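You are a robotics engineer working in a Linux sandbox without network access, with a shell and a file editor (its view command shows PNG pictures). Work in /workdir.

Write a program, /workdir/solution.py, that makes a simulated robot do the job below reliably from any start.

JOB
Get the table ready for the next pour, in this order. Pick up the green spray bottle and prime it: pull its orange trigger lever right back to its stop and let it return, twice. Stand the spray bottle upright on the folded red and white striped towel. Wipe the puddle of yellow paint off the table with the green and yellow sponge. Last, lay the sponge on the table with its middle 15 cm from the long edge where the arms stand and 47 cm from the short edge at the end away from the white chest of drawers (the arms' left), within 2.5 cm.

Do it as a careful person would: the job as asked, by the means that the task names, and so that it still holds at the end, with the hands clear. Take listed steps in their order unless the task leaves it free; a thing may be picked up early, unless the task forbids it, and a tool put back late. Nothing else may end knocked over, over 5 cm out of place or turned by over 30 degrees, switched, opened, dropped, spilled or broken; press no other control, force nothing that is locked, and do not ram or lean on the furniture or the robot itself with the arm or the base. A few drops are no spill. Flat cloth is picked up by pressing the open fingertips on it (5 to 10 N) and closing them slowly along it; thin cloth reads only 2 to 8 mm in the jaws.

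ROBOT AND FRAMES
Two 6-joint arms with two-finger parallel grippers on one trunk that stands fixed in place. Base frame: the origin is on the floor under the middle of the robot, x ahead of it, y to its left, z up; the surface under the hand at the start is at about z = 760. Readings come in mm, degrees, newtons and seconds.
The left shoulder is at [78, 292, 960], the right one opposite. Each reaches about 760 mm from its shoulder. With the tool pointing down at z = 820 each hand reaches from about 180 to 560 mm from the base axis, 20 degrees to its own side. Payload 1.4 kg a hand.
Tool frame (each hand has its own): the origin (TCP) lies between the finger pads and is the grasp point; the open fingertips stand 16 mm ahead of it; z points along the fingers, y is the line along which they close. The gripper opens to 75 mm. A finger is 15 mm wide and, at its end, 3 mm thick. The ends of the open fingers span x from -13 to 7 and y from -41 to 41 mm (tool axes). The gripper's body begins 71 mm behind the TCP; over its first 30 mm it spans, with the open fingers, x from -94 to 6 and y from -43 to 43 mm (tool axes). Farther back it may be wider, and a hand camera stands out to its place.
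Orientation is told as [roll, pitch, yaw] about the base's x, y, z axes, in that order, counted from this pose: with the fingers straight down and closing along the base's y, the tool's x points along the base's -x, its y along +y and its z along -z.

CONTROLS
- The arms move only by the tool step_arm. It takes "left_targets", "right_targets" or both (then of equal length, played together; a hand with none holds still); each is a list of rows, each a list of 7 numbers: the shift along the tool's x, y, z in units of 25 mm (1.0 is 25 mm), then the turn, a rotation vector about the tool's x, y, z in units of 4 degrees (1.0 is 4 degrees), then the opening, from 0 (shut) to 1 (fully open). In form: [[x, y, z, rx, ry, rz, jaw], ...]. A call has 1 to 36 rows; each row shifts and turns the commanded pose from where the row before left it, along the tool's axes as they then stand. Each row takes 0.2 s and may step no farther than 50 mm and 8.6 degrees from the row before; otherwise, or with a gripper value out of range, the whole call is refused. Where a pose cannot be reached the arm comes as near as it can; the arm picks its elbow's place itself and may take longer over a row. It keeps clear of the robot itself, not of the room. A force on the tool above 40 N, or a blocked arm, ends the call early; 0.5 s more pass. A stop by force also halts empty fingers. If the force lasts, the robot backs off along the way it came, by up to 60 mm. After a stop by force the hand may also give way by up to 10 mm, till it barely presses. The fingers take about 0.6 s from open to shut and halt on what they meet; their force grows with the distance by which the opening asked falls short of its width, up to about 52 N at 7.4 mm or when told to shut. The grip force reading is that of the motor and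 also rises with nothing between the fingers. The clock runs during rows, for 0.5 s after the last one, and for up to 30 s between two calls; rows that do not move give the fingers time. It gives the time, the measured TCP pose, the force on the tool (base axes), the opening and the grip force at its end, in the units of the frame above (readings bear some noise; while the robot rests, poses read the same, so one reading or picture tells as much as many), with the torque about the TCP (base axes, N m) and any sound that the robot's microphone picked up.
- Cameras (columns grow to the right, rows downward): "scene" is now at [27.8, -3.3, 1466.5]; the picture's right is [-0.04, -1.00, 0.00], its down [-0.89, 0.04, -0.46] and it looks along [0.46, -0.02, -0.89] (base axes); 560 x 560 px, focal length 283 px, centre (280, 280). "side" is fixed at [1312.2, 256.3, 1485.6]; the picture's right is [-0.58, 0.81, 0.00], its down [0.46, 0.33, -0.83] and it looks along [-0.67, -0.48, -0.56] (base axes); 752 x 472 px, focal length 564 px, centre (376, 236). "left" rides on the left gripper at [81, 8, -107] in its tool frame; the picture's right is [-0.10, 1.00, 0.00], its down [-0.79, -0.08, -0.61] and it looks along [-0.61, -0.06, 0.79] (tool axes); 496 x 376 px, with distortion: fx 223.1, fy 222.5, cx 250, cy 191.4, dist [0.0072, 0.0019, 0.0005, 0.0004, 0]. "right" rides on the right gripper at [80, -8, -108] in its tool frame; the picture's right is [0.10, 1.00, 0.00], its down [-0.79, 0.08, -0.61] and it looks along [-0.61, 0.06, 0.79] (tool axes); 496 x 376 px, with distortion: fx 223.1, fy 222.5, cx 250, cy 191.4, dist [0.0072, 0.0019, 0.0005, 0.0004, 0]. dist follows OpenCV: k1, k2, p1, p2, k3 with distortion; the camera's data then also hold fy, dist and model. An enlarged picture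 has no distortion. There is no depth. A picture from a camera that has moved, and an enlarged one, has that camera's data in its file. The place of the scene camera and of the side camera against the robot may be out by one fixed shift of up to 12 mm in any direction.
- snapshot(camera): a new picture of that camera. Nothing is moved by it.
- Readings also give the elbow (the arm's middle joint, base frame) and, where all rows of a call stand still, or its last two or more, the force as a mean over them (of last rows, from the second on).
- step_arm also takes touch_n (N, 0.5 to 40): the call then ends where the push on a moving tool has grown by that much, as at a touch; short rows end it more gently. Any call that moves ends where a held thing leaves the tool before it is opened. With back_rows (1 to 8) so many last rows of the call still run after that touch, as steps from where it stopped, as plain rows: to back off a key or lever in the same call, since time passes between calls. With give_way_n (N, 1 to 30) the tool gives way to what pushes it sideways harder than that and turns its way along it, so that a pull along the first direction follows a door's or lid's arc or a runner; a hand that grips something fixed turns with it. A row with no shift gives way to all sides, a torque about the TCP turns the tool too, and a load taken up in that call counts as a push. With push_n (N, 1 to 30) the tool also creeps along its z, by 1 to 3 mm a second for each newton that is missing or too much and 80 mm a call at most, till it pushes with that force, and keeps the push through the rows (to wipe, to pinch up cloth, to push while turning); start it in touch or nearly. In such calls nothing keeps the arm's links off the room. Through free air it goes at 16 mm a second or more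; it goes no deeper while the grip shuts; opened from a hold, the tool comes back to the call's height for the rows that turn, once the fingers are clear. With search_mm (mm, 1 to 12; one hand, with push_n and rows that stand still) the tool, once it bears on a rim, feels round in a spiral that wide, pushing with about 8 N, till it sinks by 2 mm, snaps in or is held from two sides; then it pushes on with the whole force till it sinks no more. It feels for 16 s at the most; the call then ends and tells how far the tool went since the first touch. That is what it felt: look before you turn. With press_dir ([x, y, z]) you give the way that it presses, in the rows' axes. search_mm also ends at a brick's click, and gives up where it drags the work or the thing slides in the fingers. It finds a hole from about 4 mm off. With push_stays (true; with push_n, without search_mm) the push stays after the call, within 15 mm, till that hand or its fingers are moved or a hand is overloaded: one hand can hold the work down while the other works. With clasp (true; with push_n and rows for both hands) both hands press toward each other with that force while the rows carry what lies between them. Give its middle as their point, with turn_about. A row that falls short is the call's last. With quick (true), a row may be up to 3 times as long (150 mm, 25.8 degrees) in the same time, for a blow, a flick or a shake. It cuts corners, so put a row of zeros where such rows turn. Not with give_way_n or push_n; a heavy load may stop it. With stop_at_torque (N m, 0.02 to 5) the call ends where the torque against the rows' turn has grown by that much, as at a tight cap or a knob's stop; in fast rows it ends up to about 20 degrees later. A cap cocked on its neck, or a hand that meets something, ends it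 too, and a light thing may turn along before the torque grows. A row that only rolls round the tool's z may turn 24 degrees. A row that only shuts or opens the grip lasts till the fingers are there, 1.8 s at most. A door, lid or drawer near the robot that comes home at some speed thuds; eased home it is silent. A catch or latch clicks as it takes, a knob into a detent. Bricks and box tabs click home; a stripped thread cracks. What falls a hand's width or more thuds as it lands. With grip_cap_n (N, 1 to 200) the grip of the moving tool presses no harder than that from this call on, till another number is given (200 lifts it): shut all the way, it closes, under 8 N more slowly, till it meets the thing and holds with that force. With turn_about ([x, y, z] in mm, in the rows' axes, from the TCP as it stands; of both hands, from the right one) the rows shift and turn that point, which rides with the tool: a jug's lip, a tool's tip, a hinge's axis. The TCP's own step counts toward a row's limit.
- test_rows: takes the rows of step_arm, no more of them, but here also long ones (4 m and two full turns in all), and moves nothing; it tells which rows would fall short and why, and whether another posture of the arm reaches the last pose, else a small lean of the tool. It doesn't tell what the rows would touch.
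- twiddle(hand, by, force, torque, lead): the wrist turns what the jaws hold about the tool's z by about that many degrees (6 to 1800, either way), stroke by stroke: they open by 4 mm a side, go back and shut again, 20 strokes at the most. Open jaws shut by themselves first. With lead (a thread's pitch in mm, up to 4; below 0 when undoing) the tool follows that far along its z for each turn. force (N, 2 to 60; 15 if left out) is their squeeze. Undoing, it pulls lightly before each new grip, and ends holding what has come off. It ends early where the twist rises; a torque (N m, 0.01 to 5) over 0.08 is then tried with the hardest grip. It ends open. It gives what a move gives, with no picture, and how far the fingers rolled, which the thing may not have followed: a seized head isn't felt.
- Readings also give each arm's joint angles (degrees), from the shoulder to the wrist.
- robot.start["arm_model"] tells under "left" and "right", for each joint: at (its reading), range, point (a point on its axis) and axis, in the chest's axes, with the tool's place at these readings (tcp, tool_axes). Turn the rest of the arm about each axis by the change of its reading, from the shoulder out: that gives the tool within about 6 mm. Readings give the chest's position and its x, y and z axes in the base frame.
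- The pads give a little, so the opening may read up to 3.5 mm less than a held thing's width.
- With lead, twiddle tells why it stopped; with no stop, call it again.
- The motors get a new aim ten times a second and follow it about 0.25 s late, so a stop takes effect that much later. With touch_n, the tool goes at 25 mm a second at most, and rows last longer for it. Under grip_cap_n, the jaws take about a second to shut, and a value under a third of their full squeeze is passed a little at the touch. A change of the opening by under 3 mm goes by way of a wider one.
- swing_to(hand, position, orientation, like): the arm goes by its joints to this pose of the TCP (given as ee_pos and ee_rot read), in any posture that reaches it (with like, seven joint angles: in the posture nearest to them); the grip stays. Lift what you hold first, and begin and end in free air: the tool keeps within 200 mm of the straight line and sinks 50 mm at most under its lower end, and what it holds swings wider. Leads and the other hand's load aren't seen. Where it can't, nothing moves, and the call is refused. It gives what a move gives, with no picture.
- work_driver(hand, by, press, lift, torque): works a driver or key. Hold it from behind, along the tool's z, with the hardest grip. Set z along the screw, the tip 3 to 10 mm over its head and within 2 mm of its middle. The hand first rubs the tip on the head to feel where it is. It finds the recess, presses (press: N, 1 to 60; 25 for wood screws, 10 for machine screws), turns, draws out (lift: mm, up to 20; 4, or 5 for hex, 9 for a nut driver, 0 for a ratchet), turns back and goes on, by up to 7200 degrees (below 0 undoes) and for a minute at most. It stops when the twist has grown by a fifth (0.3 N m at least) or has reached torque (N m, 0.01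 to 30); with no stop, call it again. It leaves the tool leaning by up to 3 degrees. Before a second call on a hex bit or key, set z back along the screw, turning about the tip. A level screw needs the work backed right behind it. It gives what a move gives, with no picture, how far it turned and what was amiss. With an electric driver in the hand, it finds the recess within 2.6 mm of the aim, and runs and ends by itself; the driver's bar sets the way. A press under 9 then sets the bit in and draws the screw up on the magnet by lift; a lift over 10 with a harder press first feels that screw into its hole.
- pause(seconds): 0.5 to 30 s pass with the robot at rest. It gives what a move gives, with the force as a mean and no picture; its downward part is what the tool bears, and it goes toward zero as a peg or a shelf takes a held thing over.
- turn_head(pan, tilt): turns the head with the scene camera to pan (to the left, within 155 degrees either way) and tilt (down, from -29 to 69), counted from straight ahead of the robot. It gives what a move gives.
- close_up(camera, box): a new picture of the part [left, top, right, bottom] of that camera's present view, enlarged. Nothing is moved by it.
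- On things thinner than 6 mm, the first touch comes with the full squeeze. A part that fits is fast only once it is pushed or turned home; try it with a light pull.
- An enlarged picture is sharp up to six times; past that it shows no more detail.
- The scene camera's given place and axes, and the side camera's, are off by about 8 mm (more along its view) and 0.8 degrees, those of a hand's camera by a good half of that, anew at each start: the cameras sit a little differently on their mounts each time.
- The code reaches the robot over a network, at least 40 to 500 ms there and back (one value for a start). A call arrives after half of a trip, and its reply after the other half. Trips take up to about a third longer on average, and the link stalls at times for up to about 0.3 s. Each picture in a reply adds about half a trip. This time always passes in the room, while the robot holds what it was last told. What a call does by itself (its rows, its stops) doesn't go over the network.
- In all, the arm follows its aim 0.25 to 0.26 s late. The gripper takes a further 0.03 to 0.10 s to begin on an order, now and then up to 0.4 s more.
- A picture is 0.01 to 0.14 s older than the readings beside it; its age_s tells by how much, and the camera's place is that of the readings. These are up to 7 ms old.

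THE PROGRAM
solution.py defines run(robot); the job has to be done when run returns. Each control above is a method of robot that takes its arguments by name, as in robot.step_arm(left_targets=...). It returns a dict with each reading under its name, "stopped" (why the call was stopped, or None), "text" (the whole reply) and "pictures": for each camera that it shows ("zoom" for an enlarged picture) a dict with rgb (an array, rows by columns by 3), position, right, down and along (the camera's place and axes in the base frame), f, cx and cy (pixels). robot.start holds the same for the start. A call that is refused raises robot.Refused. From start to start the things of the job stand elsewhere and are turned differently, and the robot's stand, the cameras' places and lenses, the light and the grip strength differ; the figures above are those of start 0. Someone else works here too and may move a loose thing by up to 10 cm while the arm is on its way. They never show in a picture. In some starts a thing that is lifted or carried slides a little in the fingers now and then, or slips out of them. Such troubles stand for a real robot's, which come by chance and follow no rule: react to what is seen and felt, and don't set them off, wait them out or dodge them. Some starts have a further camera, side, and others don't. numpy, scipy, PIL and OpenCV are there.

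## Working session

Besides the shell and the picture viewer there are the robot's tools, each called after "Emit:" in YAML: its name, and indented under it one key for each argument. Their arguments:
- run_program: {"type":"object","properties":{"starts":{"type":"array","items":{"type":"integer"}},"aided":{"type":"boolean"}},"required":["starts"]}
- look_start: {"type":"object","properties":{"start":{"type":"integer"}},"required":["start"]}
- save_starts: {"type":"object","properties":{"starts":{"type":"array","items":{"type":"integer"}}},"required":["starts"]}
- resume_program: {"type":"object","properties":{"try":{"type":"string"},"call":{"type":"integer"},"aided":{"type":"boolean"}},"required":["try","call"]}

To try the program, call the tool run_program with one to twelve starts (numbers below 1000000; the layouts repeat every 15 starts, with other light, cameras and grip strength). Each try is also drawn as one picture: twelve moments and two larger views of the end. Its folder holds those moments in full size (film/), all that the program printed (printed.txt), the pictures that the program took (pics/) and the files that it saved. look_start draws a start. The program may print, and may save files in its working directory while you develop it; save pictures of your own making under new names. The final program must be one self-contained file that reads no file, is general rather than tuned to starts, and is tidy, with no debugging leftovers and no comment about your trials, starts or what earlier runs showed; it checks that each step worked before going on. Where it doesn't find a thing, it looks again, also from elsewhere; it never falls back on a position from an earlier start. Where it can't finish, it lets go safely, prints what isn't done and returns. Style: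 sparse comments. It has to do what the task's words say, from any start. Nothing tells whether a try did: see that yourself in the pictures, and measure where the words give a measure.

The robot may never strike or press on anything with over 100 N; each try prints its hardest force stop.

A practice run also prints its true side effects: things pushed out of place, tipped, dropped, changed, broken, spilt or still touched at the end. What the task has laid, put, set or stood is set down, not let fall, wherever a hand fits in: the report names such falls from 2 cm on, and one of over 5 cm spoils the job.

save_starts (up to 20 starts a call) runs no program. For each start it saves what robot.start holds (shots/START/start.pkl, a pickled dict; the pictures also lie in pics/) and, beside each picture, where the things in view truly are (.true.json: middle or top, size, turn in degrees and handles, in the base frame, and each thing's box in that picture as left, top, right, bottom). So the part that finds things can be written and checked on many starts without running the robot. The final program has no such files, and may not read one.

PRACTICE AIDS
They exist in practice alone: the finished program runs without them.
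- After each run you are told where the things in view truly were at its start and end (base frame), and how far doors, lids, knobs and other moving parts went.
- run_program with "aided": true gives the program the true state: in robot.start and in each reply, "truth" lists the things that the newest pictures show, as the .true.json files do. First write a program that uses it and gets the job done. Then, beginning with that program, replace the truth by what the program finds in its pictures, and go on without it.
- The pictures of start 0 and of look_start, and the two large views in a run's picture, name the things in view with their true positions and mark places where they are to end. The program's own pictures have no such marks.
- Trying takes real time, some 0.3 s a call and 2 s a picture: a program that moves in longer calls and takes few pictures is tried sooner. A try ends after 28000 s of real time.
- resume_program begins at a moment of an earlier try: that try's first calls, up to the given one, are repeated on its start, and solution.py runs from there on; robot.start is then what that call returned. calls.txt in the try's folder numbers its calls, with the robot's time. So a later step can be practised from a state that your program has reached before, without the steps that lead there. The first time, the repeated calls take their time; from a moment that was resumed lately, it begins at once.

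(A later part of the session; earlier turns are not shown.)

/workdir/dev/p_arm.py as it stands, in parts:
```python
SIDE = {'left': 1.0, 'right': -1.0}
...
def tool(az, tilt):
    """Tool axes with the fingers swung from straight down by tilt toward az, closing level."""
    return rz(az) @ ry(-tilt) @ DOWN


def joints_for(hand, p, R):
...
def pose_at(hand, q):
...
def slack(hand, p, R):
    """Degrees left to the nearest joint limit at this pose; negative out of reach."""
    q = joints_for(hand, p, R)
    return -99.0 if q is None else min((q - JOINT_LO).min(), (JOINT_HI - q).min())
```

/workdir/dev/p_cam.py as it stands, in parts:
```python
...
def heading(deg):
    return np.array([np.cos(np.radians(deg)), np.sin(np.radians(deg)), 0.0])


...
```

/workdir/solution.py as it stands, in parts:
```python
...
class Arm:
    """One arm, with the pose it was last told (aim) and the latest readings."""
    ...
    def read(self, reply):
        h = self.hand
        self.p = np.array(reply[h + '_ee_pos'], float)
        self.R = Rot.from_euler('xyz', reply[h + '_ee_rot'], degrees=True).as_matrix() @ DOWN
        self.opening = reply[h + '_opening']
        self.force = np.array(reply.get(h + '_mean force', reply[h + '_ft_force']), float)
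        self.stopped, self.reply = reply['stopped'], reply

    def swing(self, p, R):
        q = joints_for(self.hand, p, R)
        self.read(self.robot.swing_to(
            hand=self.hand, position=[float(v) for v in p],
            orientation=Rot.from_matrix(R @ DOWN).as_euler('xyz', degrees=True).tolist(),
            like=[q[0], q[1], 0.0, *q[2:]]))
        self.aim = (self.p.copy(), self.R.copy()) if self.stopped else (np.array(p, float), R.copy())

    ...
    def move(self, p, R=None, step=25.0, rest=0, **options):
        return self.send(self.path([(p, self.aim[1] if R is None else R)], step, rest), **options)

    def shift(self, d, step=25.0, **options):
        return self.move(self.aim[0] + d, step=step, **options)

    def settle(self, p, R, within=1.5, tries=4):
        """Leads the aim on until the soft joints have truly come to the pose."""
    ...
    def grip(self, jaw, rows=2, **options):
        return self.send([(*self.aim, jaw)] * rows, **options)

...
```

```bash
cd /workdir; cat dev/p_arm.py; cat dev/p_fit.py
```

```text
SIDE = {'left': 1.0, 'right': -1.0}
DOWN = np.diag([-1.0, 1.0, -1.0])
AHEAD = np.array([[0, 0, 1.0], [0, 1, 0], [-1, 0, 0]])
JOINT_LO = np.array([-148, -88, 25, -88, 2, -118.0])
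JOINT_HI = np.array([173, 118, 175, 88, 178, 118.0])
JAW_MM = 75.0


def rx(deg):
    return turn([deg, 0, 0])


def ry(deg):
    return turn([0, deg, 0])


def rz(deg):
    return turn([0, 0, deg])


def rotvec(R):
    return np.degrees(Rot.from_matrix(R).as_rotvec())


def tool(az, tilt):
    """Tool axes with the fingers swung from straight down by tilt toward az, closing level."""
    return rz(az) @ ry(-tilt) @ DOWN


def joints_for(hand, p, R):
    s = SIDE[hand]
    w = p - 166.3 * R[:, 2] - 44 * R[:, 0] - [60, 300 * s, 960]
    az = azimuth(w)
    M = rz(-az) @ R @ AHEAD.T
    pitch = np.degrees(np.arctan2(-M[2, 0], M[0, 0]))
    yaw = np.degrees(np.arcsin(np.clip(M[1, 0], -1, 1)))
    X = (ry(pitch) @ rz(yaw)).T @ M
    u = np.hypot(w[0], w[1]) - 20 - 74 * np.cos(np.radians(pitch))
    v = w[2] + 74 * np.sin(np.radians(pitch))
    d, upper, fore = np.hypot(u, v), 264.0, np.hypot(245, 60)
    if not 30 < d < upper + fore - 1:
        return None
    shoulder = np.degrees(np.arctan2(u, v) - np.arccos((upper ** 2 + d * d - fore ** 2) / (2 * upper * d)))
    elbow = 180 - np.degrees(np.arccos((upper ** 2 + fore ** 2 - d * d) / (2 * upper * fore)) - np.arctan2(60, 245))
    roll = np.degrees(np.arctan2(X[2, 1], X[1, 1]))
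    return np.array([-s * az, shoulder, elbow, pitch - shoulder - elbow + 90, 90 + s * yaw, -s * roll])


def pose_at(hand, q):
    s = SIDE[hand]
    R = rz(-s * q[0])
    p = np.array([60, 300 * s, 960.0]) + 20 * R[:, 0]
    for bend, link in ((q[1], (0, 0, 264)), (q[2] - 90, (245, 0, 60)), (q[3], (74, 0, 0))):
        R = R @ ry(bend)
        p = p + R @ link
    R = R @ rz(s * (q[4] - 90)) @ rx(-s * q[5])
    return p + R @ [166.3, 0, -44], R @ AHEAD


def slack(hand, p, R):
    """Degrees left to the nearest joint limit at this pose; negative out of reach."""
    q = joints_for(hand, p, R)
    return -99.0 if q is None else min((q - JOINT_LO).min(), (JOINT_HI - q).min())




def ramp(x, lo, hi):
    return np.clip((x - lo) / (hi - lo), 0, 1)


def colours(view):
    """How much each pixel looks green, orange or yellow, from 0 to 1."""
    r, g, b = cv2.split(cv2.GaussianBlur(view.rgb.astype('f4'), (0, 0), .6))
    strength = (r - b) / (r + 15)
    hue = (g - b) / np.maximum(r - b, 1)
    return {'green': ramp((g - np.maximum(r, b)) / (g + 15), .08, .18),
            'orange': ramp(strength, .42, .56) * ramp(hue, .17, .27) * ramp(hue, .76, .68),
            'yellow': ramp(strength, .25, .42) * ramp(hue, .64, .72) * ramp(hue, 1.35, 1.2)}


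class Shape:
    """A thing as convex parts, each with its corner points and its colour."""

    def __init__(self, parts):
        self.parts = [(colour, np.array(V, float), np.unique(ConvexHull(V).equations.round(4), axis=0))
                      for colour, V in parts]
        self.corners = np.vstack([V for _, V, _ in self.parts])

    def first_hits(self, eye, P):
        """For each part, how far along the rays from the eye to P (1 at P) it is entered."""
        hits = []
        for _, _, planes in self.parts:
            rate, gap = (P - eye) @ planes[:, :3].T, -(planes[:, :3] @ eye + planes[:, 3])
            t = gap / np.where(abs(rate) < 1e-9, 1e-9, rate)
            near, far = np.where(rate < 0, t, 0).max(1), np.where(rate >= 0, t, np.inf).min(1)
            hits.append(np.where(near <= far, near, np.inf))
        return np.array(hits)

    def outline(self, view, pose, spacing=3.0):
        """Points on the visible borders of the coloured parts, with their outward normals in the picture."""
        o, R = pose
        own = view.moved((view.pos - o) @ R, R.T @ view.axes)
        points, normals, index = [], [], []
        for i, (colour, V, _) in enumerate(self.parts):
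            if colour is None or own.depth(V).min() < 15:
                continue
            ring = V[cv2.convexHull(own.project(V).astype('f4'), returnPoints=False)[:, 0]]
            ring = np.vstack([ring, ring[:1]])
            uv = own.project(ring)
            run = np.r_[0, np.cumsum(np.linalg.norm(np.diff(uv, axis=0), axis=1))]
            pitch = max(2.0, spacing * own.f[0] / own.depth(V).mean())
            at = np.arange(pitch / 2, run[-1], pitch)
            k = np.searchsorted(run, at) - 1
            t = (uv[k + 1] - uv[k]) / (run[k + 1] - run[k])[:, None]
            points.append(ring[k] + (ring[k + 1] - ring[k]) * ((at - run[k]) / (run[k + 1] - run[k]))[:, None])
            normals.append(np.c_[t[:, 1], -t[:, 0]])
            index.append(np.full(len(k), i))
        if not points:
            return np.zeros((0, 3)), np.zeros((0, 2)), np.array([])
        P, N, index = np.vstack(points), np.vstack(normals), np.concatenate(index)
        names = np.array([str(colour) for colour, _, _ in self.parts] + ['air'])
        side = N @ own.axes[:, :2].T * 1.2

        def seen(Q):
            hits = self.first_hits(own.pos, Q)
            return np.where(np.isinf(hits.min(0)), -1, hits.argmin(0))

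        keep = (seen(P - side) == index) & (names[seen(P + side)] != names[index]) & own.inside(own.project(P), 3)
        return P[keep], N[keep], names[index[keep]]

    def draw(self, view, pose, size=None):
        """A picture of part numbers, counted from 1."""
        o, R = pose
        canvas = np.zeros((view.size if size is None else size)[::-1], 'u1')
        placed = [o + V @ R.T for _, V, _ in self.parts]
        for i in np.argsort([-np.linalg.norm(V.mean(0) - view.pos) for V in placed]):
            hull = cv2.convexHull(np.clip(view.project(placed[i]) * 8 - 4, -1e5, 1e5).astype('i4'))
            cv2.fillConvexPoly(canvas, hull, int(i) + 1, shift=3)
        return canvas


def find_borders(view, maps, uv, N, names, reach):
    """For outline points, how many pixels along the normal their colour ends, and how clearly."""
    offs = np.arange(-reach - 4, reach + 4.01, .5)
    where = uv[:, None] + offs[:, None] * N[:, None]
    member = np.zeros(where.shape[:2])
    for name in set(names):
        member[names == name] = sample(maps[name], where[names == name])
    drop = -gaussian_filter1d(member, 3, axis=1, order=1, mode='nearest') * 7.5
    k = (drop * np.exp(-.5 * (offs / reach) ** 2) * (abs(offs) <= reach)).argmax(1)
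    clear = drop[np.arange(len(k)), k] * view.inside(where[np.arange(len(k)), k], 3)
    slope = sum(gaussian_filter1d(sample(view.rgb[..., c].astype('f4'), where), 1.2, axis=1, order=1) ** 2 for c in range(3))
    weight = (slope * np.exp(-.5 * ((offs - offs[k][:, None]) / 1.3) ** 2)) ** 2 + 1e-12
    return (weight * offs).sum(1) / weight.sum(1), clear


def nudged(pose, x, pivot):
    o, R = pose
    spin = turn(x[3:])
    return pivot + spin @ (o - pivot) + x[:3], spin @ R


def fit_pose(shape, view, pose, spread, reaches, pivot=None, guess=None, maps=None):
    """Fits the pose to the picture about a prior; also gives the share of the outline that agrees."""
    maps = colours(view) if maps is None else maps
    pivot = pose[0] if pivot is None else pivot
    spread, x = np.array(spread, float), np.zeros(6) if guess is None else np.array(guess, float)
    share = 0.0
    for reach in reaches:
        now = nudged(pose, x, pivot)
        P, N, names = shape.outline(view, now)
        if len(P) < 12:
            return now, 0.0
        uv = view.project(now[0] + P @ now[1].T)
        off, clear = find_borders(view, maps, uv, N, names, reach)
        good = clear > .4

        def misfit(y):
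            o, R = nudged(pose, y, pivot)
            return ((view.project(o + P @ R.T) - uv) * N).sum(1) - off

        for scale in (reach / 2, reach / 4, reach / 5):
            r = misfit(x)
            J = np.array([misfit(x + d) - r for d in np.eye(6) * .01]).T / .01
            w = good / (1 + (r / scale) ** 2) / max(1.0, reach / 4) ** 2
            x = x - np.linalg.solve(J.T * w @ J + np.diag(spread ** -2), J.T * w @ r + x / spread ** 2)
        slack_px = np.maximum(1.2, 1.2 * view.f[0] / view.depth(now[0] + P @ now[1].T))
        share = float((good & (abs(misfit(x)) < slack_px)).mean())
    return nudged(pose, x, pivot), share


def ring(z, a, b, power=2.0, n=28):
    t = np.linspace(0, 2 * np.pi, n, endpoint=False)
    c, s = (np.sign(w) * abs(w) ** (2 / power) for w in (np.cos(t), np.sin(t)))
    return np.c_[a * c, b * s, np.full(n, z)]


def slab(profile, half):
    return [(x, y, z) for x, z in profile for y in (-half, half)]
```

```bash
cd /workdir; cat dev/p_see.py; cat dev/lib.py dev/util.py dev/show.py
```

```text
def tube(z0, z1, r):
    return np.vstack([ring(z0, r, r, n=16), ring(z1, r, r, n=16)])


def pad(z0, z1):
    t = np.radians(np.arange(11.25, 360, 22.5))
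    xy = np.c_[np.sign(np.cos(t)) * 38.8 + 8.2 * np.cos(t), np.sign(np.sin(t)) * 24 + 8.2 * np.sin(t)]
    return [(x, y, z) for x, y in xy for z in (z0, z1)]


def bottle_shape(pull=0.0):
    """Origin under the neck, x toward the nozzle; pull is the trigger's angle."""
    pivot = np.array([35.5, 0, 203])

    def lever(profile):
        return pivot + (slab(profile, 6.6) - pivot) @ ry(pull).T

    body = [ring(0, 36.2, 21.3, 2.6), ring(5, 40.2, 25.3, 2.6), ring(80, 40.2, 25.3, 2.6),
            ring(100, 31.7, 20.5, 2.6), ring(128, 17.3, 16.1, 2.3), ring(137, 13.1, 13.1)]
    return Shape([('green', np.vstack(body)),
                  ('green', tube(135, 162, 13.1)),
                  ('orange', tube(162, 180, 16.2)),
                  ('orange', tube(180, 192, 10.4)),
                  (None, slab([(-20, 191), (10, 191), (44.2, 200), (44.2, 225), (-20, 225)], 12.5)),
                  (None, slab([(-20, 191), (-34, 186), (-39, 189), (-28, 221), (-20, 225)], 12.5)),
                  ('orange', slab([(44.2, 205.7), (57, 205.7), (57, 220.2), (44.2, 220.2)], 7.6)),
                  ('orange', lever([(38.4, 203), (30.1, 203), (46, 175.2), (39.7, 175.2)])),
                  ('orange', lever([(46, 175.2), (39.7, 175.2), (43.3, 156), (38, 156)]))])


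def finger_shape():
    end = np.array([(5.8, 37.5, 16), (-6, 37.5, 16), (5.8, 39.9, 16), (-6, 39.9, 16), (-12, 37.5, 0), (6, 37.5, 0),
                    (6, 43, 0), (-30.4, 37.5, -16), (6, 37.5, -16), (6, 45.9, -16)])
    root = np.array([(-30.4, 37.5, -15), (6, 37.5, -15), (6, 45.9, -15), (-71, 36, -35), (6, 36, -35), (6, 66, -35)])
    return Shape([(colour, V * [1, side, 1]) for colour, V in (('dark', end), (None, root)) for side in (1, -1)])


BOTTLE = bottle_shape()
BOTTLE.stances = [(np.zeros(3), np.eye(3))] + [(25.5 * UP, rx(roll)) for roll in (90, -90)]
BOTTLE.middle, BOTTLE.radius = np.array([0, 0, 112.0]), 125
SPONGE = Shape([('green', pad(11, 16)), ('yellow', pad(-13, 11))])
SPONGE.stances = [(16 * UP, np.eye(3)), (16 * UP, rx(180)), (33 * UP, rx(90))]
SPONGE.middle, SPONGE.radius = np.zeros(3), 62
FINGERS = finger_shape()


def middle(shape, pose):
    return pose[0] + pose[1] @ shape.middle


def calibrate_hand(view, p, R):
    """A hand camera's mounting error, from its own open fingers; also how well they fitted."""
    img = cv2.GaussianBlur(view.rgb.astype('f4'), (0, 0), .7)
    uv = view.project(p + np.array([[-15, y, z] for y in (-45, 45) for z in (-25, -20, -15)]) @ R.T).astype(int)
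    d = img - np.median(img[uv[:, 1], uv[:, 0]], 0)
    maps = {'dark': ramp(np.maximum(d.mean(-1), 0) + 1.5 * np.ptp(d, axis=-1), 45, 25)}
    (o, _), share = fit_pose(FINGERS, view, (p, R), (4, 4, 4, .01, .01, .01), (18, 14, 8, 5, 3), view.pos, maps=maps)
    return np.r_[(p - o) @ view.axes, 0, 0, 0], share


def in_work_area(P):
    return (P[..., 0] > 130) & (np.hypot(P[..., 0], P[..., 1]) < 860) & (abs(P[..., 1]) < 560)


def window(view, P, radius_mm, mm_per_px):
    """The part of the picture round P, resampled to a given scale, as a view of its own."""
    k = view.depth(P) / view.f[0] / mm_per_px
    side = int(2 * radius_mm / mm_per_px)
    part = view.moved(view.pos, view.axes)
    origin = view.project(P) * k - side / 2
    M = np.array([[k, 0, (k - 1) / 2 - origin[0]], [0, k, (k - 1) / 2 - origin[1]]])
    source = cv2.GaussianBlur(view.rgb, (0, 0), .35 / k) if k < .8 else view.rgb
    part.rgb = cv2.warpAffine(source, M, (side, side), flags=cv2.INTER_LINEAR)
    part.f, part.c, part.size = view.f * k, view.c * k - origin, np.array([side, side])
    return part


def match_near(shape, view, P, poses, roam):
    """Of the poses, each free to slide by roam, the one whose colours best match the picture."""
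    scale = 2.5
    part = window(view, P, shape.radius * 1.3 + roam, scale)
    maps, border = colours(part), int(roam / scale)
    names = np.array(['air'] + [str(colour) for colour, _, _ in shape.parts])
    best = (-np.inf, None)
    for pose in poses:
        drawn = names[shape.draw(part, pose)[border:-border, border:-border]]
        score = 0
        for name, weight in (('green', 1.0), ('orange', .5), ('yellow', .4)):
            mask = (drawn == name).astype('f4')
            if mask.sum() > 4:
                halo = cv2.dilate(mask, np.ones((7, 7), 'u1')) - mask
                template = mask / mask.sum() - .8 * halo / halo.sum()
                score = score + weight * cv2.matchTemplate(maps[name], template, cv2.TM_CCORR)
        if np.ndim(score) and score.max() > best[0]:
            centre = middle(shape, pose)
            slide = np.array(np.unravel_index(score.argmax(), score.shape))[::-1] - border
            best = (score.max(), (pose[0] + part.on_plane(part.project(centre) + slide, centre[2]) - centre, pose[1]))
    return best


def resting_poses(shape, view, uv, floor, step):
    poses = []
    for lift, R0 in shape.stances:
        for yaw in range(0, 360, step):
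            R = rz(yaw) @ R0
            poses.append((view.on_plane(uv, floor + (lift + R @ shape.middle)[2]) - R @ shape.middle, R))
    return poses


def candidates(shape, view):
    """Likely resting poses of the thing in a wide view, the best first."""
    maps = colours(view)
    mask = maps['green'] > .5
    if shape is SPONGE:
        mask |= maps['yellow'] > .5
    count, _, stats, centres = cv2.connectedComponentsWithStats(mask.astype('u1'))
    found = []
    for i in range(1, count):
        P = view.on_plane(centres[i], TABLE_Z + 30)
        if in_work_area(P) and 500 < stats[i, 4] * (view.depth(P) / view.f[0]) ** 2 < 30000:
            found.append(match_near(shape, view, P, resting_poses(shape, view, centres[i], TABLE_Z, 20), 80))
    return [pose for score, pose in sorted(found, key=lambda f: -f[0]) if score > .3]


def fit_resting(shape, view, pose):
    """The exact pose of a resting thing in a close view."""
    P = middle(shape, pose)
    _, pose = match_near(shape, view, P, resting_poses(shape, view, view.project(P), TABLE_Z, 12), 30)
    if pose is None:
        return None, 0.0
    lean = .05 if abs(pose[1][2, 2]) > .9 else 2
    return fit_pose(shape, view, pose, (15, 15, .5, lean, lean, 15), (16, 12, 8, 5, 4), middle(shape, pose))


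def top_view(view, img, z, mm_per_px, x_range, y_range):
    X, Y = np.meshgrid(np.arange(*x_range, mm_per_px), np.arange(*y_range, mm_per_px))
    P = np.stack([X, Y, np.full(X.shape, z)], -1)
    uv = view.project(P)
    return P, sample(img, uv) * view.inside(uv, 1)


def balanced(view):
    """The picture in floats, scaled so that the table top reads 1, 1, 1."""
    img = view.rgb.astype('f4')
    flat = img[::3, ::3].reshape(-1, 3)
    plain = flat[(np.ptp(flat, axis=1) < .3 * flat.max(1)) & (flat.max(1) < 245)]
    return img / np.median(plain[plain.sum(1) >= np.percentile(plain.sum(1), 75)], 0)


def find_towel(view):
    """The middle of the patch of red stripes, and how much of a whole towel it makes."""
    r, g, b = cv2.split(balanced(view))
    red = ramp((r - g) / (r + .1), .06, .2) * (abs(g - b) < .4 * (r - g)) * (r > .35)
    P, red = top_view(view, red, TABLE_Z + 17, 2.0, (100, 900), (-650, 650))
    red = (red > .4) & in_work_area(P)
    count, labels = cv2.connectedComponents(cv2.morphologyEx(red.astype('u1'), cv2.MORPH_CLOSE, np.ones((19, 19), 'u1')))
    best = (None, 0.0)
    for i in range(1, count):
        patch = labels == i
        centre, sides, _ = cv2.minAreaRect(P[patch & red][:, :2].astype('f4')) if (patch & red).sum() > 100 else (0, (0, 0), 0)
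        whole = min(sides) / 150
        if 0 < max(sides) < 200 and whole > best[1] and .12 < red[patch].mean() < .7:
            best = (np.r_[centre, TABLE_Z + 17], whole)
    return best


def paint_marks(view, near, radius, hidden=()):
    """Blobs of yellow paint on the table round a place, largest first, as points 1.5 mm apart."""
    yellow = colours(view)['yellow']
    for shape, pose in hidden:
        grow = 2 * int(5 * view.f[0] / view.depth(pose[0])) + 3
        yellow[cv2.dilate(shape.draw(view, pose), np.ones((grow, grow), 'u1')) > 0] = 0
    P, seen = top_view(view, yellow, TABLE_Z + 1, 1.5, near[0] + np.array([-radius, radius]), near[1] + np.array([-radius, radius]))
    count, labels = cv2.connectedComponents(((seen > .5) & in_work_area(P)).astype('u1'))
    return sorted((P[labels == i] for i in range(1, count)), key=len, reverse=True)


def find_table(views):
    """The table's near left corner and the heading of its near long edge (to the right), or None."""
    masks = []
    for view in views:
        img = balanced(view)
        level = img.mean(-1)
        like = ((np.ptp(img, axis=-1) < .07 * level) & (level > .62)) | (level > 1.15)
        masks.append(like.astype('f4'))

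    def edge_score(base, along, inward, offsets):
        P = base + offsets[:, None, None] * inward + along[None]
        total = 0
        for view, mask in zip(views, masks):
            def table(depths):
                uv = view.project(P[None] + np.array(depths)[:, None, None, None] * inward)
                return np.where(view.inside(uv, 2), sample(mask, uv, 0), np.nan)
            total = np.fmax(total, table((5, 20, 45, 80)).min(0) * (1 - table((-8, -20, -40)).max(0)))
        return total.sum(1)

    base, best = TABLE_Z * UP, (0, None, None)
    for yaw in np.arange(-160, -19, 1.5):
        offsets = np.arange(20, 460, 6.0)
        score = edge_score(base, np.arange(-700, 1200, 25.0)[:, None] * heading(yaw), heading(yaw + 90), offsets)
        best = max(best, (score.max(), yaw, offsets[score.argmax()]), key=lambda b: b[0])
    support, yaw, offset = best
    if support < 10:
        return None
    base = base + offset * heading(yaw + 90)
    offsets = np.arange(-1100, 0, 4.0)
    score = edge_score(base, np.arange(10, 720, 10.0)[:, None] * heading(yaw + 90), heading(yaw), offsets)
    return (base + offsets[score.argmax()] * heading(yaw), yaw, support, score.max()) if score.max() >= 10 else None
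import pickle,util,glob,time,sys,os
for _f in ('p_cam','p_arm','p_fit','p_see'):
    if os.path.exists(f'/workdir/dev/{_f}.py'): exec(compile(open(f'/workdir/dev/{_f}.py').read(),_f+'.py','exec'))
np.set_printoptions(precision=1,suppress=True,linewidth=170)
def survey(): return {s:pickle.load(open(f'/workdir/runs/003_start{s}/survey.pkl','rb')) for s in (0,1,2,3,5,6,7,8,9,10,11,13)}
def true_bottle(T):
    if isinstance(T,list): T={t['name']:t for t in T}
    b=T['small spray bottle'];R=rz(b['yaw']+180);return np.array(b['centre'])-R@[9,0,112.4],R
def overlay(shape,v,pose,k=1):
    im=cv2.resize(v.rgb,None,fx=k,fy=k,interpolation=cv2.INTER_CUBIC);P,N,names=shape.outline(v,pose,2)
    for p in v.project(pose[0]+P@pose[1].T)*k: cv2.circle(im,(int(p[0]),int(p[1])),1,(255,0,255),-1)
    return im
import cv2,json,numpy as np,glob,os
def load(p):
    c=json.load(open(p.replace('.png','.json')))
    for k in('position','right','down','along'): c[k]=np.array(c[k],float)
    c['rgb']=cv2.imread(p)[:,:,::-1].copy();return c
def proj(c,P):
    d=np.asarray(P,float)-c['position'];z=d@c['along']
    return np.stack([c['cx']+c['f']*(d@c['right'])/z,c['cy']+c.get('fy',c['f'])*(d@c['down'])/z],-1)
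def warp(c,o,a,b,ra,rb,s):
    A,B=np.meshgrid(np.arange(ra[0],ra[1],s),np.arange(rb[1],rb[0],-s))
    uv=proj(c,np.array(o)+A[...,None]*np.array(a)+B[...,None]*np.array(b)).astype('f4')-.5
    return cv2.remap(c['rgb'],uv[...,0],uv[...,1],cv2.INTER_LINEAR)
def tile(ims,n,size=None):
    ims=[i if size is None else cv2.resize(i,size,interpolation=cv2.INTER_AREA) for i in ims]
    h=max(i.shape[0] for i in ims);w=max(i.shape[1] for i in ims)
    ims=[np.pad(i,((0,h-i.shape[0]),(0,w-i.shape[1]),(0,0))) for i in ims]
    while len(ims)%n: ims.append(ims[0]*0)
    return np.vstack([np.hstack(ims[k:k+n]) for k in range(0,len(ims),n)])
def save(n,im): cv2.imwrite('/workdir/view/'+n+'.png',im[:,:,::-1])
import pickle,util,sys,cv2,numpy as np
d=pickle.load(open(sys.argv[1],'rb'));ims=[]
for k in sys.argv[3:]:
    im=d[k]['pic']['rgb'];s=min(420/im.shape[1],330/im.shape[0]);im=cv2.resize(im,None,fx=s,fy=s,interpolation=cv2.INTER_AREA);cv2.putText(im,k,(3,16),0,.6,(255,255,0),2);ims.append(im)
util.save('a',util.tile(ims,int(sys.argv[2])))
```

```bash
cd /workdir; sed -n '/^class Arm/,$p' solution.py
```

```text
class Arm:
    """One arm, with the pose it was last told (aim) and the latest readings."""

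    def __init__(self, robot, hand):
        self.robot, self.hand, self.jaw = robot, hand, 1.0
        self.read(robot.start)
        self.aim = (self.p.copy(), self.R.copy())

    def read(self, reply):
        h = self.hand
        self.p = np.array(reply[h + '_ee_pos'], float)
        self.R = Rot.from_euler('xyz', reply[h + '_ee_rot'], degrees=True).as_matrix() @ DOWN
        self.opening = reply[h + '_opening']
        self.force = np.array(reply.get(h + '_mean force', reply[h + '_ft_force']), float)
        self.stopped, self.reply = reply['stopped'], reply

    def swing(self, p, R):
        q = joints_for(self.hand, p, R)
        self.read(self.robot.swing_to(
            hand=self.hand, position=[float(v) for v in p],
            orientation=Rot.from_matrix(R @ DOWN).as_euler('xyz', degrees=True).tolist(),
            like=[q[0], q[1], 0.0, *q[2:]]))
        self.aim = (self.p.copy(), self.R.copy()) if self.stopped else (np.array(p, float), R.copy())

    def send(self, poses, **options):
        """Plays one row for each (position, axes, jaw)."""
        for first in range(0, len(poses), 36):
            (p, R), rows = self.aim, []
            for p1, R1, jaw in poses[first:first + 36]:
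                rows.append([*((p1 - p) @ R / 25).tolist(), *(rotvec(R.T @ R1) / 4).tolist(), float(jaw)])
                p, R = p1, R1
            self.read(self.robot.step_arm(**{self.hand + '_targets': rows}, **options))
            self.aim, self.jaw = (p, R), jaw
            if self.stopped:
                self.aim = (self.p.copy(), self.R.copy())
                return False
        return True

    def path(self, stations, step=25.0, rest=0):
        (p, R), poses = self.aim, []
        for p1, R1 in stations:
            w = rotvec(R.T @ R1)
            n = max(1, int(np.ceil(max(np.linalg.norm(p1 - p) / step, np.linalg.norm(w) / min(step / 4, 8)))))
            poses += [(p + (p1 - p) * k / n, R @ turn(w * k / n), self.jaw) for k in range(1, n + 1)]
            p, R = np.array(p1, float), R1
        return poses + poses[-1:] * rest

    def move(self, p, R=None, step=25.0, rest=0, **options):
        return self.send(self.path([(p, self.aim[1] if R is None else R)], step, rest), **options)

    def shift(self, d, step=25.0, **options):
        return self.move(self.aim[0] + d, step=step, **options)

    def settle(self, p, R, within=1.5, tries=4):
        """Leads the aim on until the soft joints have truly come to the pose."""
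        for _ in range(tries):
            d, w = p - self.p, rotvec(R @ self.R.T)
            if np.linalg.norm(d) < within and np.linalg.norm(w) < 1.0:
                break
            if not self.move(self.aim[0] + .8 * d, turn(.8 * w) @ self.aim[1], rest=1):
                return False
        return True

    def grip(self, jaw, rows=2, **options):
        return self.send([(*self.aim, jaw)] * rows, **options)

import pickle
np.set_printoptions(precision=1,suppress=True,linewidth=170)
def run(robot):
    out={}
    T={t['name']:t for t in robot.start['truth']}
    A={h:Arm(robot,h) for h in SIDE};L,Rr=A['left'],A['right']
    def st(tag,a): print(tag,a.reply['time_s'],a.stopped,'err',a.p-a.aim[0],rotvec(a.R@a.aim[1].T),'F',a.force,'open',a.opening,a.reply[a.hand+'_grasp_force'])
    def snap(name,cam,box=None):
        r=robot.snapshot(camera=cam) if box is None else robot.close_up(camera=cam,box=box)
        out[name]=dict(pic=r['pictures'][cam if box is None else 'zoom'],truth=r['truth'],arms={h:(a.p,a.R,a.opening) for h,a in A.items()})
        pickle.dump(out,open('exp.pkl','wb'));return View(out[name]['pic'])
    def zoom(name,v,P,w=50):
        u=np.clip(v.project(P),w,560-w);snap(name,'scene',[int(u[0]-w),int(u[1]-w),int(u[0]+w),int(u[1]+w)])
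    for h,a in A.items(): a.swing(np.array([385,357*SIDE[h],1205.]),tool(10*SIDE[h],60))
    robot.turn_head(pan=0,tilt=62);v=snap('scene','scene')
    b=T['small spray bottle'];psi=b['yaw']+180;e=heading(psi);o=np.array(b['centre'])-8.5*e;o[2]=760
    zoom('bottle',v,o+[0,0,112])
    g=o+[0,0,206]+3*e
    az=max((psi,psi+180),key=lambda a:slack('right',g,tool(a,55)));R=tool(az,55)
    Rr.swing(g-110*R[:,2]+[0,0,20],R);st('swing',Rr);snap('r110','right')
    Rr.move(g-65*R[:,2],R);st('pre',Rr);Rr.settle(g-65*R[:,2],R);st('settle',Rr);snap('r65','right')
    Rr.move(g,R,step=15);Rr.settle(g,R);st('at',Rr);snap('r0','right');zoom('s0',v,g)
    Rr.grip(0,5);st('grip',Rr);snap('rg','right');zoom('sg',v,o+[0,0,130])
    Rr.shift([0,0,55],step=12,rest=3);st('lift',Rr);snap('rl','right')
    gp=np.array([390,0,1021.]);R=tool(42,55);Rr.move(gp,R,step=20);Rr.settle(gp,R);st('prime',Rr)
    zoom('sp',v,gp-[0,0,90],60)
    e=heading(42 if az==psi else 222);c=gp-3*e+15*e+[0,0,-38];R=tool(-48,90)
    L.swing(c-110*R[:,2],R);st('L',L);snap('l110','left');snap('l110z','left',[130,120,370,376])
    L.move(c-50*R[:,2],R);L.settle(c-50*R[:,2],R);st('L',L);snap('l50','left');zoom('sp2',v,gp-[0,0,40],60)
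    snap('side','side');s=View(out['side']['pic']);u=s.project(c);snap('sidez','side',[int(u[0]-120),int(u[1]-75),int(u[0]+120),int(u[1]+75)])
```

View /workdir/start0/pics/000_scene.png

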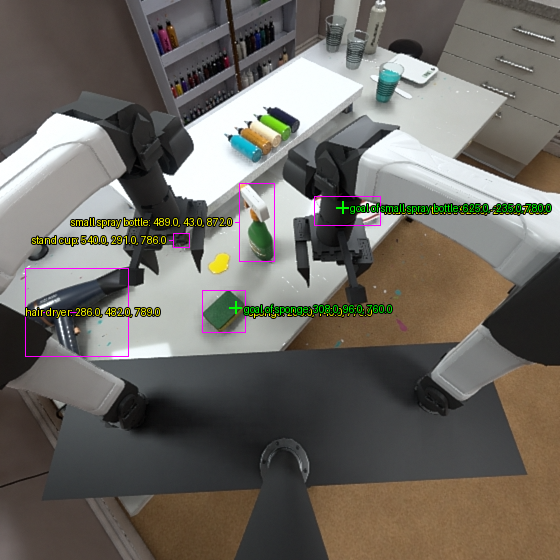

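```bash
cd /workdir/dev; cat ../runs/004_start5/printed.txt; python3 show.py ../runs/004_start5/exp.pkl 4 r110 r65 r0 rl l110 l50 sp sp2; cat t14.py t15.py bundle.py
```

```text
swing 5.7 None err [ 1.  -0.7  7.9] [ 0.8 -0.8 -0.6] F [ 0.1 -0.6  3.1] open 75.3 0.1
pre 7.1 None err [-0.6 -1.4  4.6] [ 0.3 -0.4  0.1] F [-0.6 -1.5  1. ] open 75.3 0.1
settle 8.2 None err [-0.7 -1.7  2.5] [ 0.1 -0.2  0.2] F [-0.7 -2.3  0.7] open 75.3 0.1
at 11.1 None err [-2.  -3.6 -0.3] [-0.3  0.5  0.3] F [-2.2 -3.8 -0.9] open 75.3 0.0
grip 13.6 None err [-0.4 -1.7  2.1] [ 0.1 -0.1  0.2] F [-1.6 -1.7  0.5] open 24.0 54.5
lift 16.2 None err [-11.5 -12.7 -38.9] [-4.8  5.1 -0.1] F [-3.1 -3.7 -8.3] open 24.0 54.9
prime 22.2 None err [-12.8 -11.4 -51. ] [-6.6  7.2 -0.1] F [ 1.9  1.7 -6.4] open 24.0 55.6
L 24.3 None err [ 2.3 -0.5 -0.2] [0.  0.6 0.2] F [ 2.3 -1.5  0.6] open 74.7 0.0
L 27.2 None err [-1.7  1.2 -2.9] [ 0.3  0.4 -0.1] F [-1.4  2.1  0.5] open 74.7 0.0
from lib import *
ims=[]
for h in SIDE:
  for s in range(0,20,2):
    d=pickle.load(open(f'../shots/{s}/start.pkl','rb'));v=View(d['pictures'][h])
    p=np.array(d[h+'_ee_pos']);R=Rot.from_euler('xyz',d[h+'_ee_rot'],degrees=True).as_matrix()@DOWN
    own=v.moved((v.pos-p)@R,R.T@v.axes)
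    if s<5: print(h,own.pos,own.axes.T.ravel()*100)
    im=cv2.resize(v.rgb,None,fx=2,fy=2,interpolation=cv2.INTER_CUBIC)
    for y in(-37.5,37.5):
        for z,c in((16,(255,0,0)),(0,(0,255,255))):
            u=own.project([0,y,z])*2;cv2.circle(im,(int(u[0]),int(u[1])),2,c,-1)
    ims.append(im[270:440,320:700])
util.save('a',util.tile(ims,4))
from bundle import *
def make(x):
    a,b,t,c1,c2,o1,o2=x
    V=np.array([(b,37.5,16),(a,37.5,16),(b,37.5+t,16),(a,37.5+t,16),(c1,37.5,0),(6,37.5,0),(6,o1,0),(c2,37.5,-16),(6,37.5,-16),(6,o2,-16)])
    W=np.array([(c2,37.5,-15),(6,37.5,-15),(6,o2,-15),(c2*2-10,36,-35),(6,36,-35),(6,o2+20,-35)])
    return Shape([('dark',V),('dark',V*[1,-1,1]),(None,W),(None,W*[1,-1,1])])
obs=[];maps=[];piv=[]
for h in SIDE:
  for s in range(20):
    d=pickle.load(open(f'../shots/{s}/start.pkl','rb'));v=View(d['pictures'][h])
    p=np.array(d[h+'_ee_pos']);R=Rot.from_euler('xyz',d[h+'_ee_rot'],degrees=True).as_matrix()@DOWN
    own=v.moved((v.pos-p)@R,R.T@v.axes)
    im=cv2.GaussianBlur(v.rgb.astype('f4'),(0,0),.7)
    uv=own.project([[-15,y,z] for y in(-45,45) for z in(-25,-20,-15)]).astype(int);ref=np.median(im[uv[:,1],uv[:,0]],0)
    dd=im-ref;maps.append({'dark':ramp(np.maximum(dd.mean(-1),0)+1.5*(dd.max(-1)-dd.min(-1)),45,25)})
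    obs.append((own,(np.zeros(3),np.eye(3)),[3,3,3,.3,.3,.3]));piv.append(own.pos)
x,X=bundle(make,[0,5,3,-12,-25,43,50],[4]*7,obs,maps,piv,(14,14,8,6),(6,6,5,4,4,3,3,3,3))
print(x);print(X.mean(0),X.std(0));print(np.array([o[0].axes.T@a[:3] for o,a in zip(obs,X)]).std(0));sh=make(x)
for k in(0,20): print(np.mean([o[0].pos for o in obs[k:k+20]],0),np.mean([o[0].axes for o in obs[k:k+20]],0).T.ravel()*1000,X[k:k+20].mean(0))
util.save('a',util.tile([overlay(sh,o[0],nudged(o[1],a,pv),2)[270:470,300:700] for o,a,pv in list(zip(obs,X,piv))[::2]],4))
from lib import *
def delta(p0,p1,pv):
    spin=p1[1]@p0[1].T;return np.r_[p1[0]-pv-spin@(p0[0]-pv),rotvec(spin)]
def sd(sh,v,pose,pts,idx):
    r=np.zeros(len(pts))
    for i in set(idx):
        V=sh.parts[i][1];h=cv2.convexHull(v.project(pose[0]+V@pose[1].T).astype('f4'))[:,0].astype(float)
        t=np.roll(h,-1,0)-h;L=np.linalg.norm(t,axis=1);n=np.c_[t[:,1],-t[:,0]]/np.maximum(L,1e-9)[:,None]
        r[idx==i]=((pts[idx==i][:,None]-h[L>1e-3])*n[L>1e-3]).sum(-1).max(1)
    return r
def bundle(make,x0,spx,obs,maps,piv,first,reaches):
  x=np.array(x0,float);sh=make(x);spx=np.array(spx,float)
  poses=[fit_pose(sh,v,p,sp,first,pv,maps=m)[0] for (v,p,sp),pv,m in zip(obs,piv,maps)]
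  X=[delta(o[1],p,pv) for o,p,pv in zip(obs,poses,piv)]
  for it,reach in enumerate(reaches):
    sh=make(x);shs=[make(x+d) for d in np.eye(len(x))*.05];n=len(x)+6*len(obs);H=np.zeros((n,n));g=np.zeros(n);tot=[]
    H[:len(x),:len(x)]=np.diag(spx**-2);g[:len(x)]=(x-x0)/spx**2
    for j,((v,p0,sp),pv) in enumerate(zip(obs,piv)):
        p=nudged(p0,X[j],pv);P,N,nm=sh.outline(v,p,2);uv=v.project(p[0]+P@p[1].T);off,cl=find_borders(v,maps[j],uv,N,nm,reach)
        idx=np.array([abs((P@e[:,:3].T+e[:,3]).max(1))+(c is None) for c,_,e in sh.parts]).argmin(0)
        k=cl>.4;pts=(uv+N*off[:,None])[k];idx=idx[k];r=sd(sh,v,p,pts,idx);J=np.zeros((len(r),n));sl=slice(len(x)+6*j,len(x)+6*j+6)
        J[:,:len(x)]=np.array([sd(s,v,p,pts,idx)-r for s in shs]).T/.05
        J[:,sl]=np.array([sd(sh,v,nudged(p0,X[j]+d,pv),pts,idx)-r for d in np.eye(6)*.05]).T/.05
        w=1/(1+(r/(reach/4))**2);H+=J.T*w@J;g+=J.T*w@r;H[sl,sl]+=np.diag(np.array(sp,float)**-2);g[sl]+=X[j]/np.array(sp)**2;tot+=list(abs(r))
    d=-np.linalg.solve(H,g);x+=d[:len(x)];X=[a+b for a,b in zip(X,d[len(x):].reshape(-1,6))]
  print('median',np.median(tot));return x,np.array(X)
```

View /workdir/view/a.png

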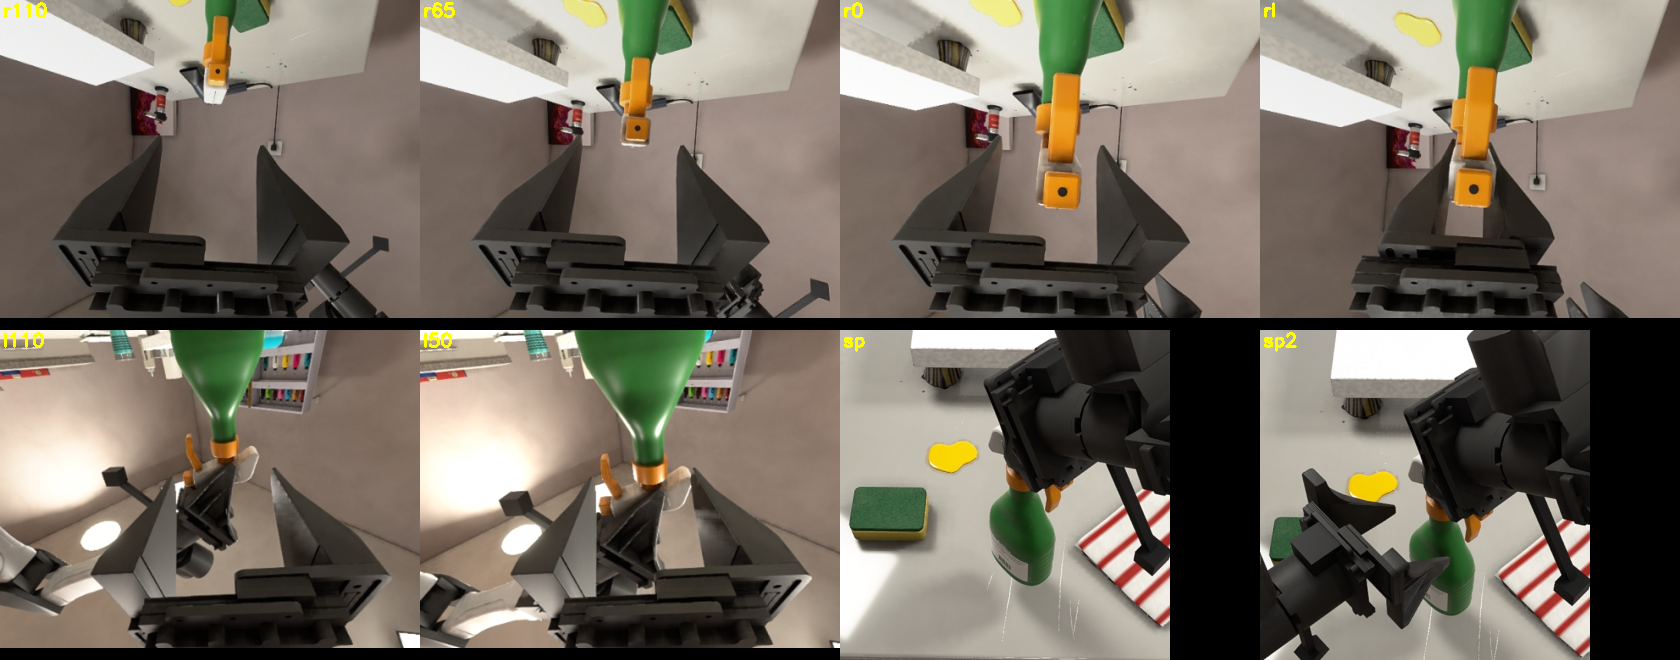

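```bash
cd /workdir/dev; sed -n '/^class Arm/,/^import pickle/p' ../solution.py | head -n -1 > old_arm.py
cat > e4.py <<'EOF'
import pickle
def run(robot):
    log=[]
    T={t['name']:t for t in robot.start['truth']}
    A={h:Arm(robot,h) for h in SIDE};L,Rr=A['left'],A['right']
    rng=np.random.default_rng(1)
    def rec(tag,a):
        r=a.reply;h=a.hand
        log.append(dict(tag=tag,hand=h,aim=a.aim,p=a.p,R=a.R,F=a.force,M=np.array(r[h+'_wrist_torque']),t=r['time_s']))
        pickle.dump(log,open('log.pkl','wb'))
    for h,a in A.items(): a.swing(np.array([385,357*SIDE[h],1205.]),tool(10*SIDE[h],60))
    for p,R in (([400,150,1120],tool(-20,60)),([520,200,1100],tool(-10,80)),([330,250,950],tool(-10,15))):
        L.swing(np.array(p,float),R);rec('swing',L);q0=joints_for('left',np.array(p,float),R);q=q0.copy()
        for k in range(14):
            q=q0+rng.normal(size=6)*3 if k%2==0 else q+rng.normal(size=6)*1.0
            L.move(*pose_at('left',q),rest=2);rec('free',L)
        L.read(robot.pause(seconds=3));rec('pause',L)
    L.swing(np.array([385,357,1205.]),tool(10,60))
    b=T['small spray bottle'];psi=b['yaw']+180;e=heading(psi);o=np.array(b['centre'])-8.5*e;o[2]=760
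    g=o+[0,0,212]+3*e
    az=max((psi,psi+180),key=lambda a:slack('right',g,tool(a,55)));R=tool(az,55)
    Rr.swing(g-110*R[:,2]+[0,0,20],R);Rr.move(g-65*R[:,2],R);Rr.move(g,R,step=15);Rr.settle(g,R);Rr.grip(0,5);rec('grip',Rr)
    def truth(): 
        r=robot.snapshot(camera='scene');log[-1]['truth']=r['truth']
    truth()
    for k in range(10):
        Rr.shift([0,0,10],rest=2);rec('lift',Rr);truth()
    q0=joints_for('right',*Rr.aim)
    for k in range(14):
        q=q0+rng.normal(size=6)*2 if k%2==0 else q+rng.normal(size=6)*1.0
        Rr.move(*pose_at('right',q),rest=2);rec('load',Rr)
    truth();rec('end',Rr)
EOF
cat p_cam.py p_arm.py old_arm.py e4.py > ../solution.py
```

```text
(no output)
```

Emit:
run_program:
  starts: [5,3]
  aided: true

```text
start 5: the program ran to its end; ended at 116 s after 92 calls; force stops 0; side effects: sprayer is still touched; sponge was laid on the spill, not wiped over it; picture: runs/005_start5/film.png
truly, at the start (base frame, mm): small spray bottle middle [431.0, 46.0, 872.0], turned 52.0 degrees; small spray bottle trigger middle [412.0, 22.0, 940.0], turned to -0.0 degrees (shut 0.0, open 20.0); folded tea towel middle [433.0, -177.0, 768.0], turned -138.0 degrees; sponge middle [473.0, 173.0, 776.0]; table front edge top [405.0, -300.0, 760.0], turned -90.0 degrees
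truly, at the end (base frame, mm): small spray bottle middle [415.0, 44.0, 951.0], turned 51.0 degrees; small spray bottle trigger middle [401.0, 21.0, 1021.0], turned to -0.0 degrees (shut 0.0, open 20.0); folded tea towel middle [433.0, -177.0, 768.0], turned -138.0 degrees; sponge middle [473.0, 173.0, 776.0]; table front edge top [405.0, -300.0, 760.0], turned -90.0 degrees; stand cup middle [738.0, 123.0, 786.0], turned -80.0 degrees
truly, parts that move: small spray bottle trigger turns from 0 (shut) to 20 (open) degrees: -0 at the start, -0 to -0 on the way, -0 at the end; dryer switch slides from 0 (shut) to 16 (open) mm: -0 at the start, -0 to -0 on the way, -0 at the end

start 3: the program ran to its end; ended at 143 s after 92 calls; force stops 0; side effects: sprayer is still touched; sponge was laid on the spill, not wiped over it; picture: runs/005_start3/film.png
truly, at the start (base frame, mm): small spray bottle middle [453.0, -8.0, 872.0], turned 12.0 degrees; small spray bottle trigger middle [423.0, -14.0, 940.0], turned to -0.0 degrees (shut 0.0, open 20.0); folded tea towel middle [588.0, -220.0, 768.0], turned 10.0 degrees; sponge middle [339.0, 55.0, 776.0]; table front edge top [605.0, -244.0, 760.0], turned -45.0 degrees; stand cup middle [540.0, 291.0, 786.0], turned -35.0 degrees; dryer switch middle [254.0, 507.0, 788.0], slid to -0.0 (shut 0.0, open 16.0)
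truly, at the end (base frame, mm): small spray bottle middle [442.0, -10.0, 953.0], turned 15.0 degrees; small spray bottle trigger middle [415.0, -16.0, 1022.0], turned to -0.0 degrees (shut 0.0, open 20.0); folded tea towel middle [588.0, -220.0, 768.0], turned 10.0 degrees; sponge middle [339.0, 55.0, 776.0]; table front edge top [605.0, -244.0, 760.0], turned -45.0 degrees; teal paint bottle middle [800.0, 82.0, 870.0], turned -46.0 degrees; stand cup middle [540.0, 291.0, 786.0], turned -35.0 degrees; gold paint bottle middle [831.0, 50.0, 870.0], turned -46.0 degrees; cream paint bottle middle [863.0, 20.0, 870.0], turned -46.0 degrees; teal paint bottle cap middle [841.0, 122.0, 870.0], turned -46.0 degrees
truly, parts that move: small spray bottle trigger turns from 0 (shut) to 20 (open) degrees: -0 at the start, -0 to -0 on the way, -0 at the end; dryer switch slides from 0 (shut) to 16 (open) mm: -0 at the start, -0 to -0 on the way, -0 at the end; teal paint bottle nozzle turns from 0 (shut) to 180 (open) degrees: 0 at the start, 0 to 0 on the way, 0 at the end; gold paint bottle nozzle turns from 0 (shut) to 180 (open) degrees: -0 at the start, -0 to -0 on the way, -0 at the end
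```

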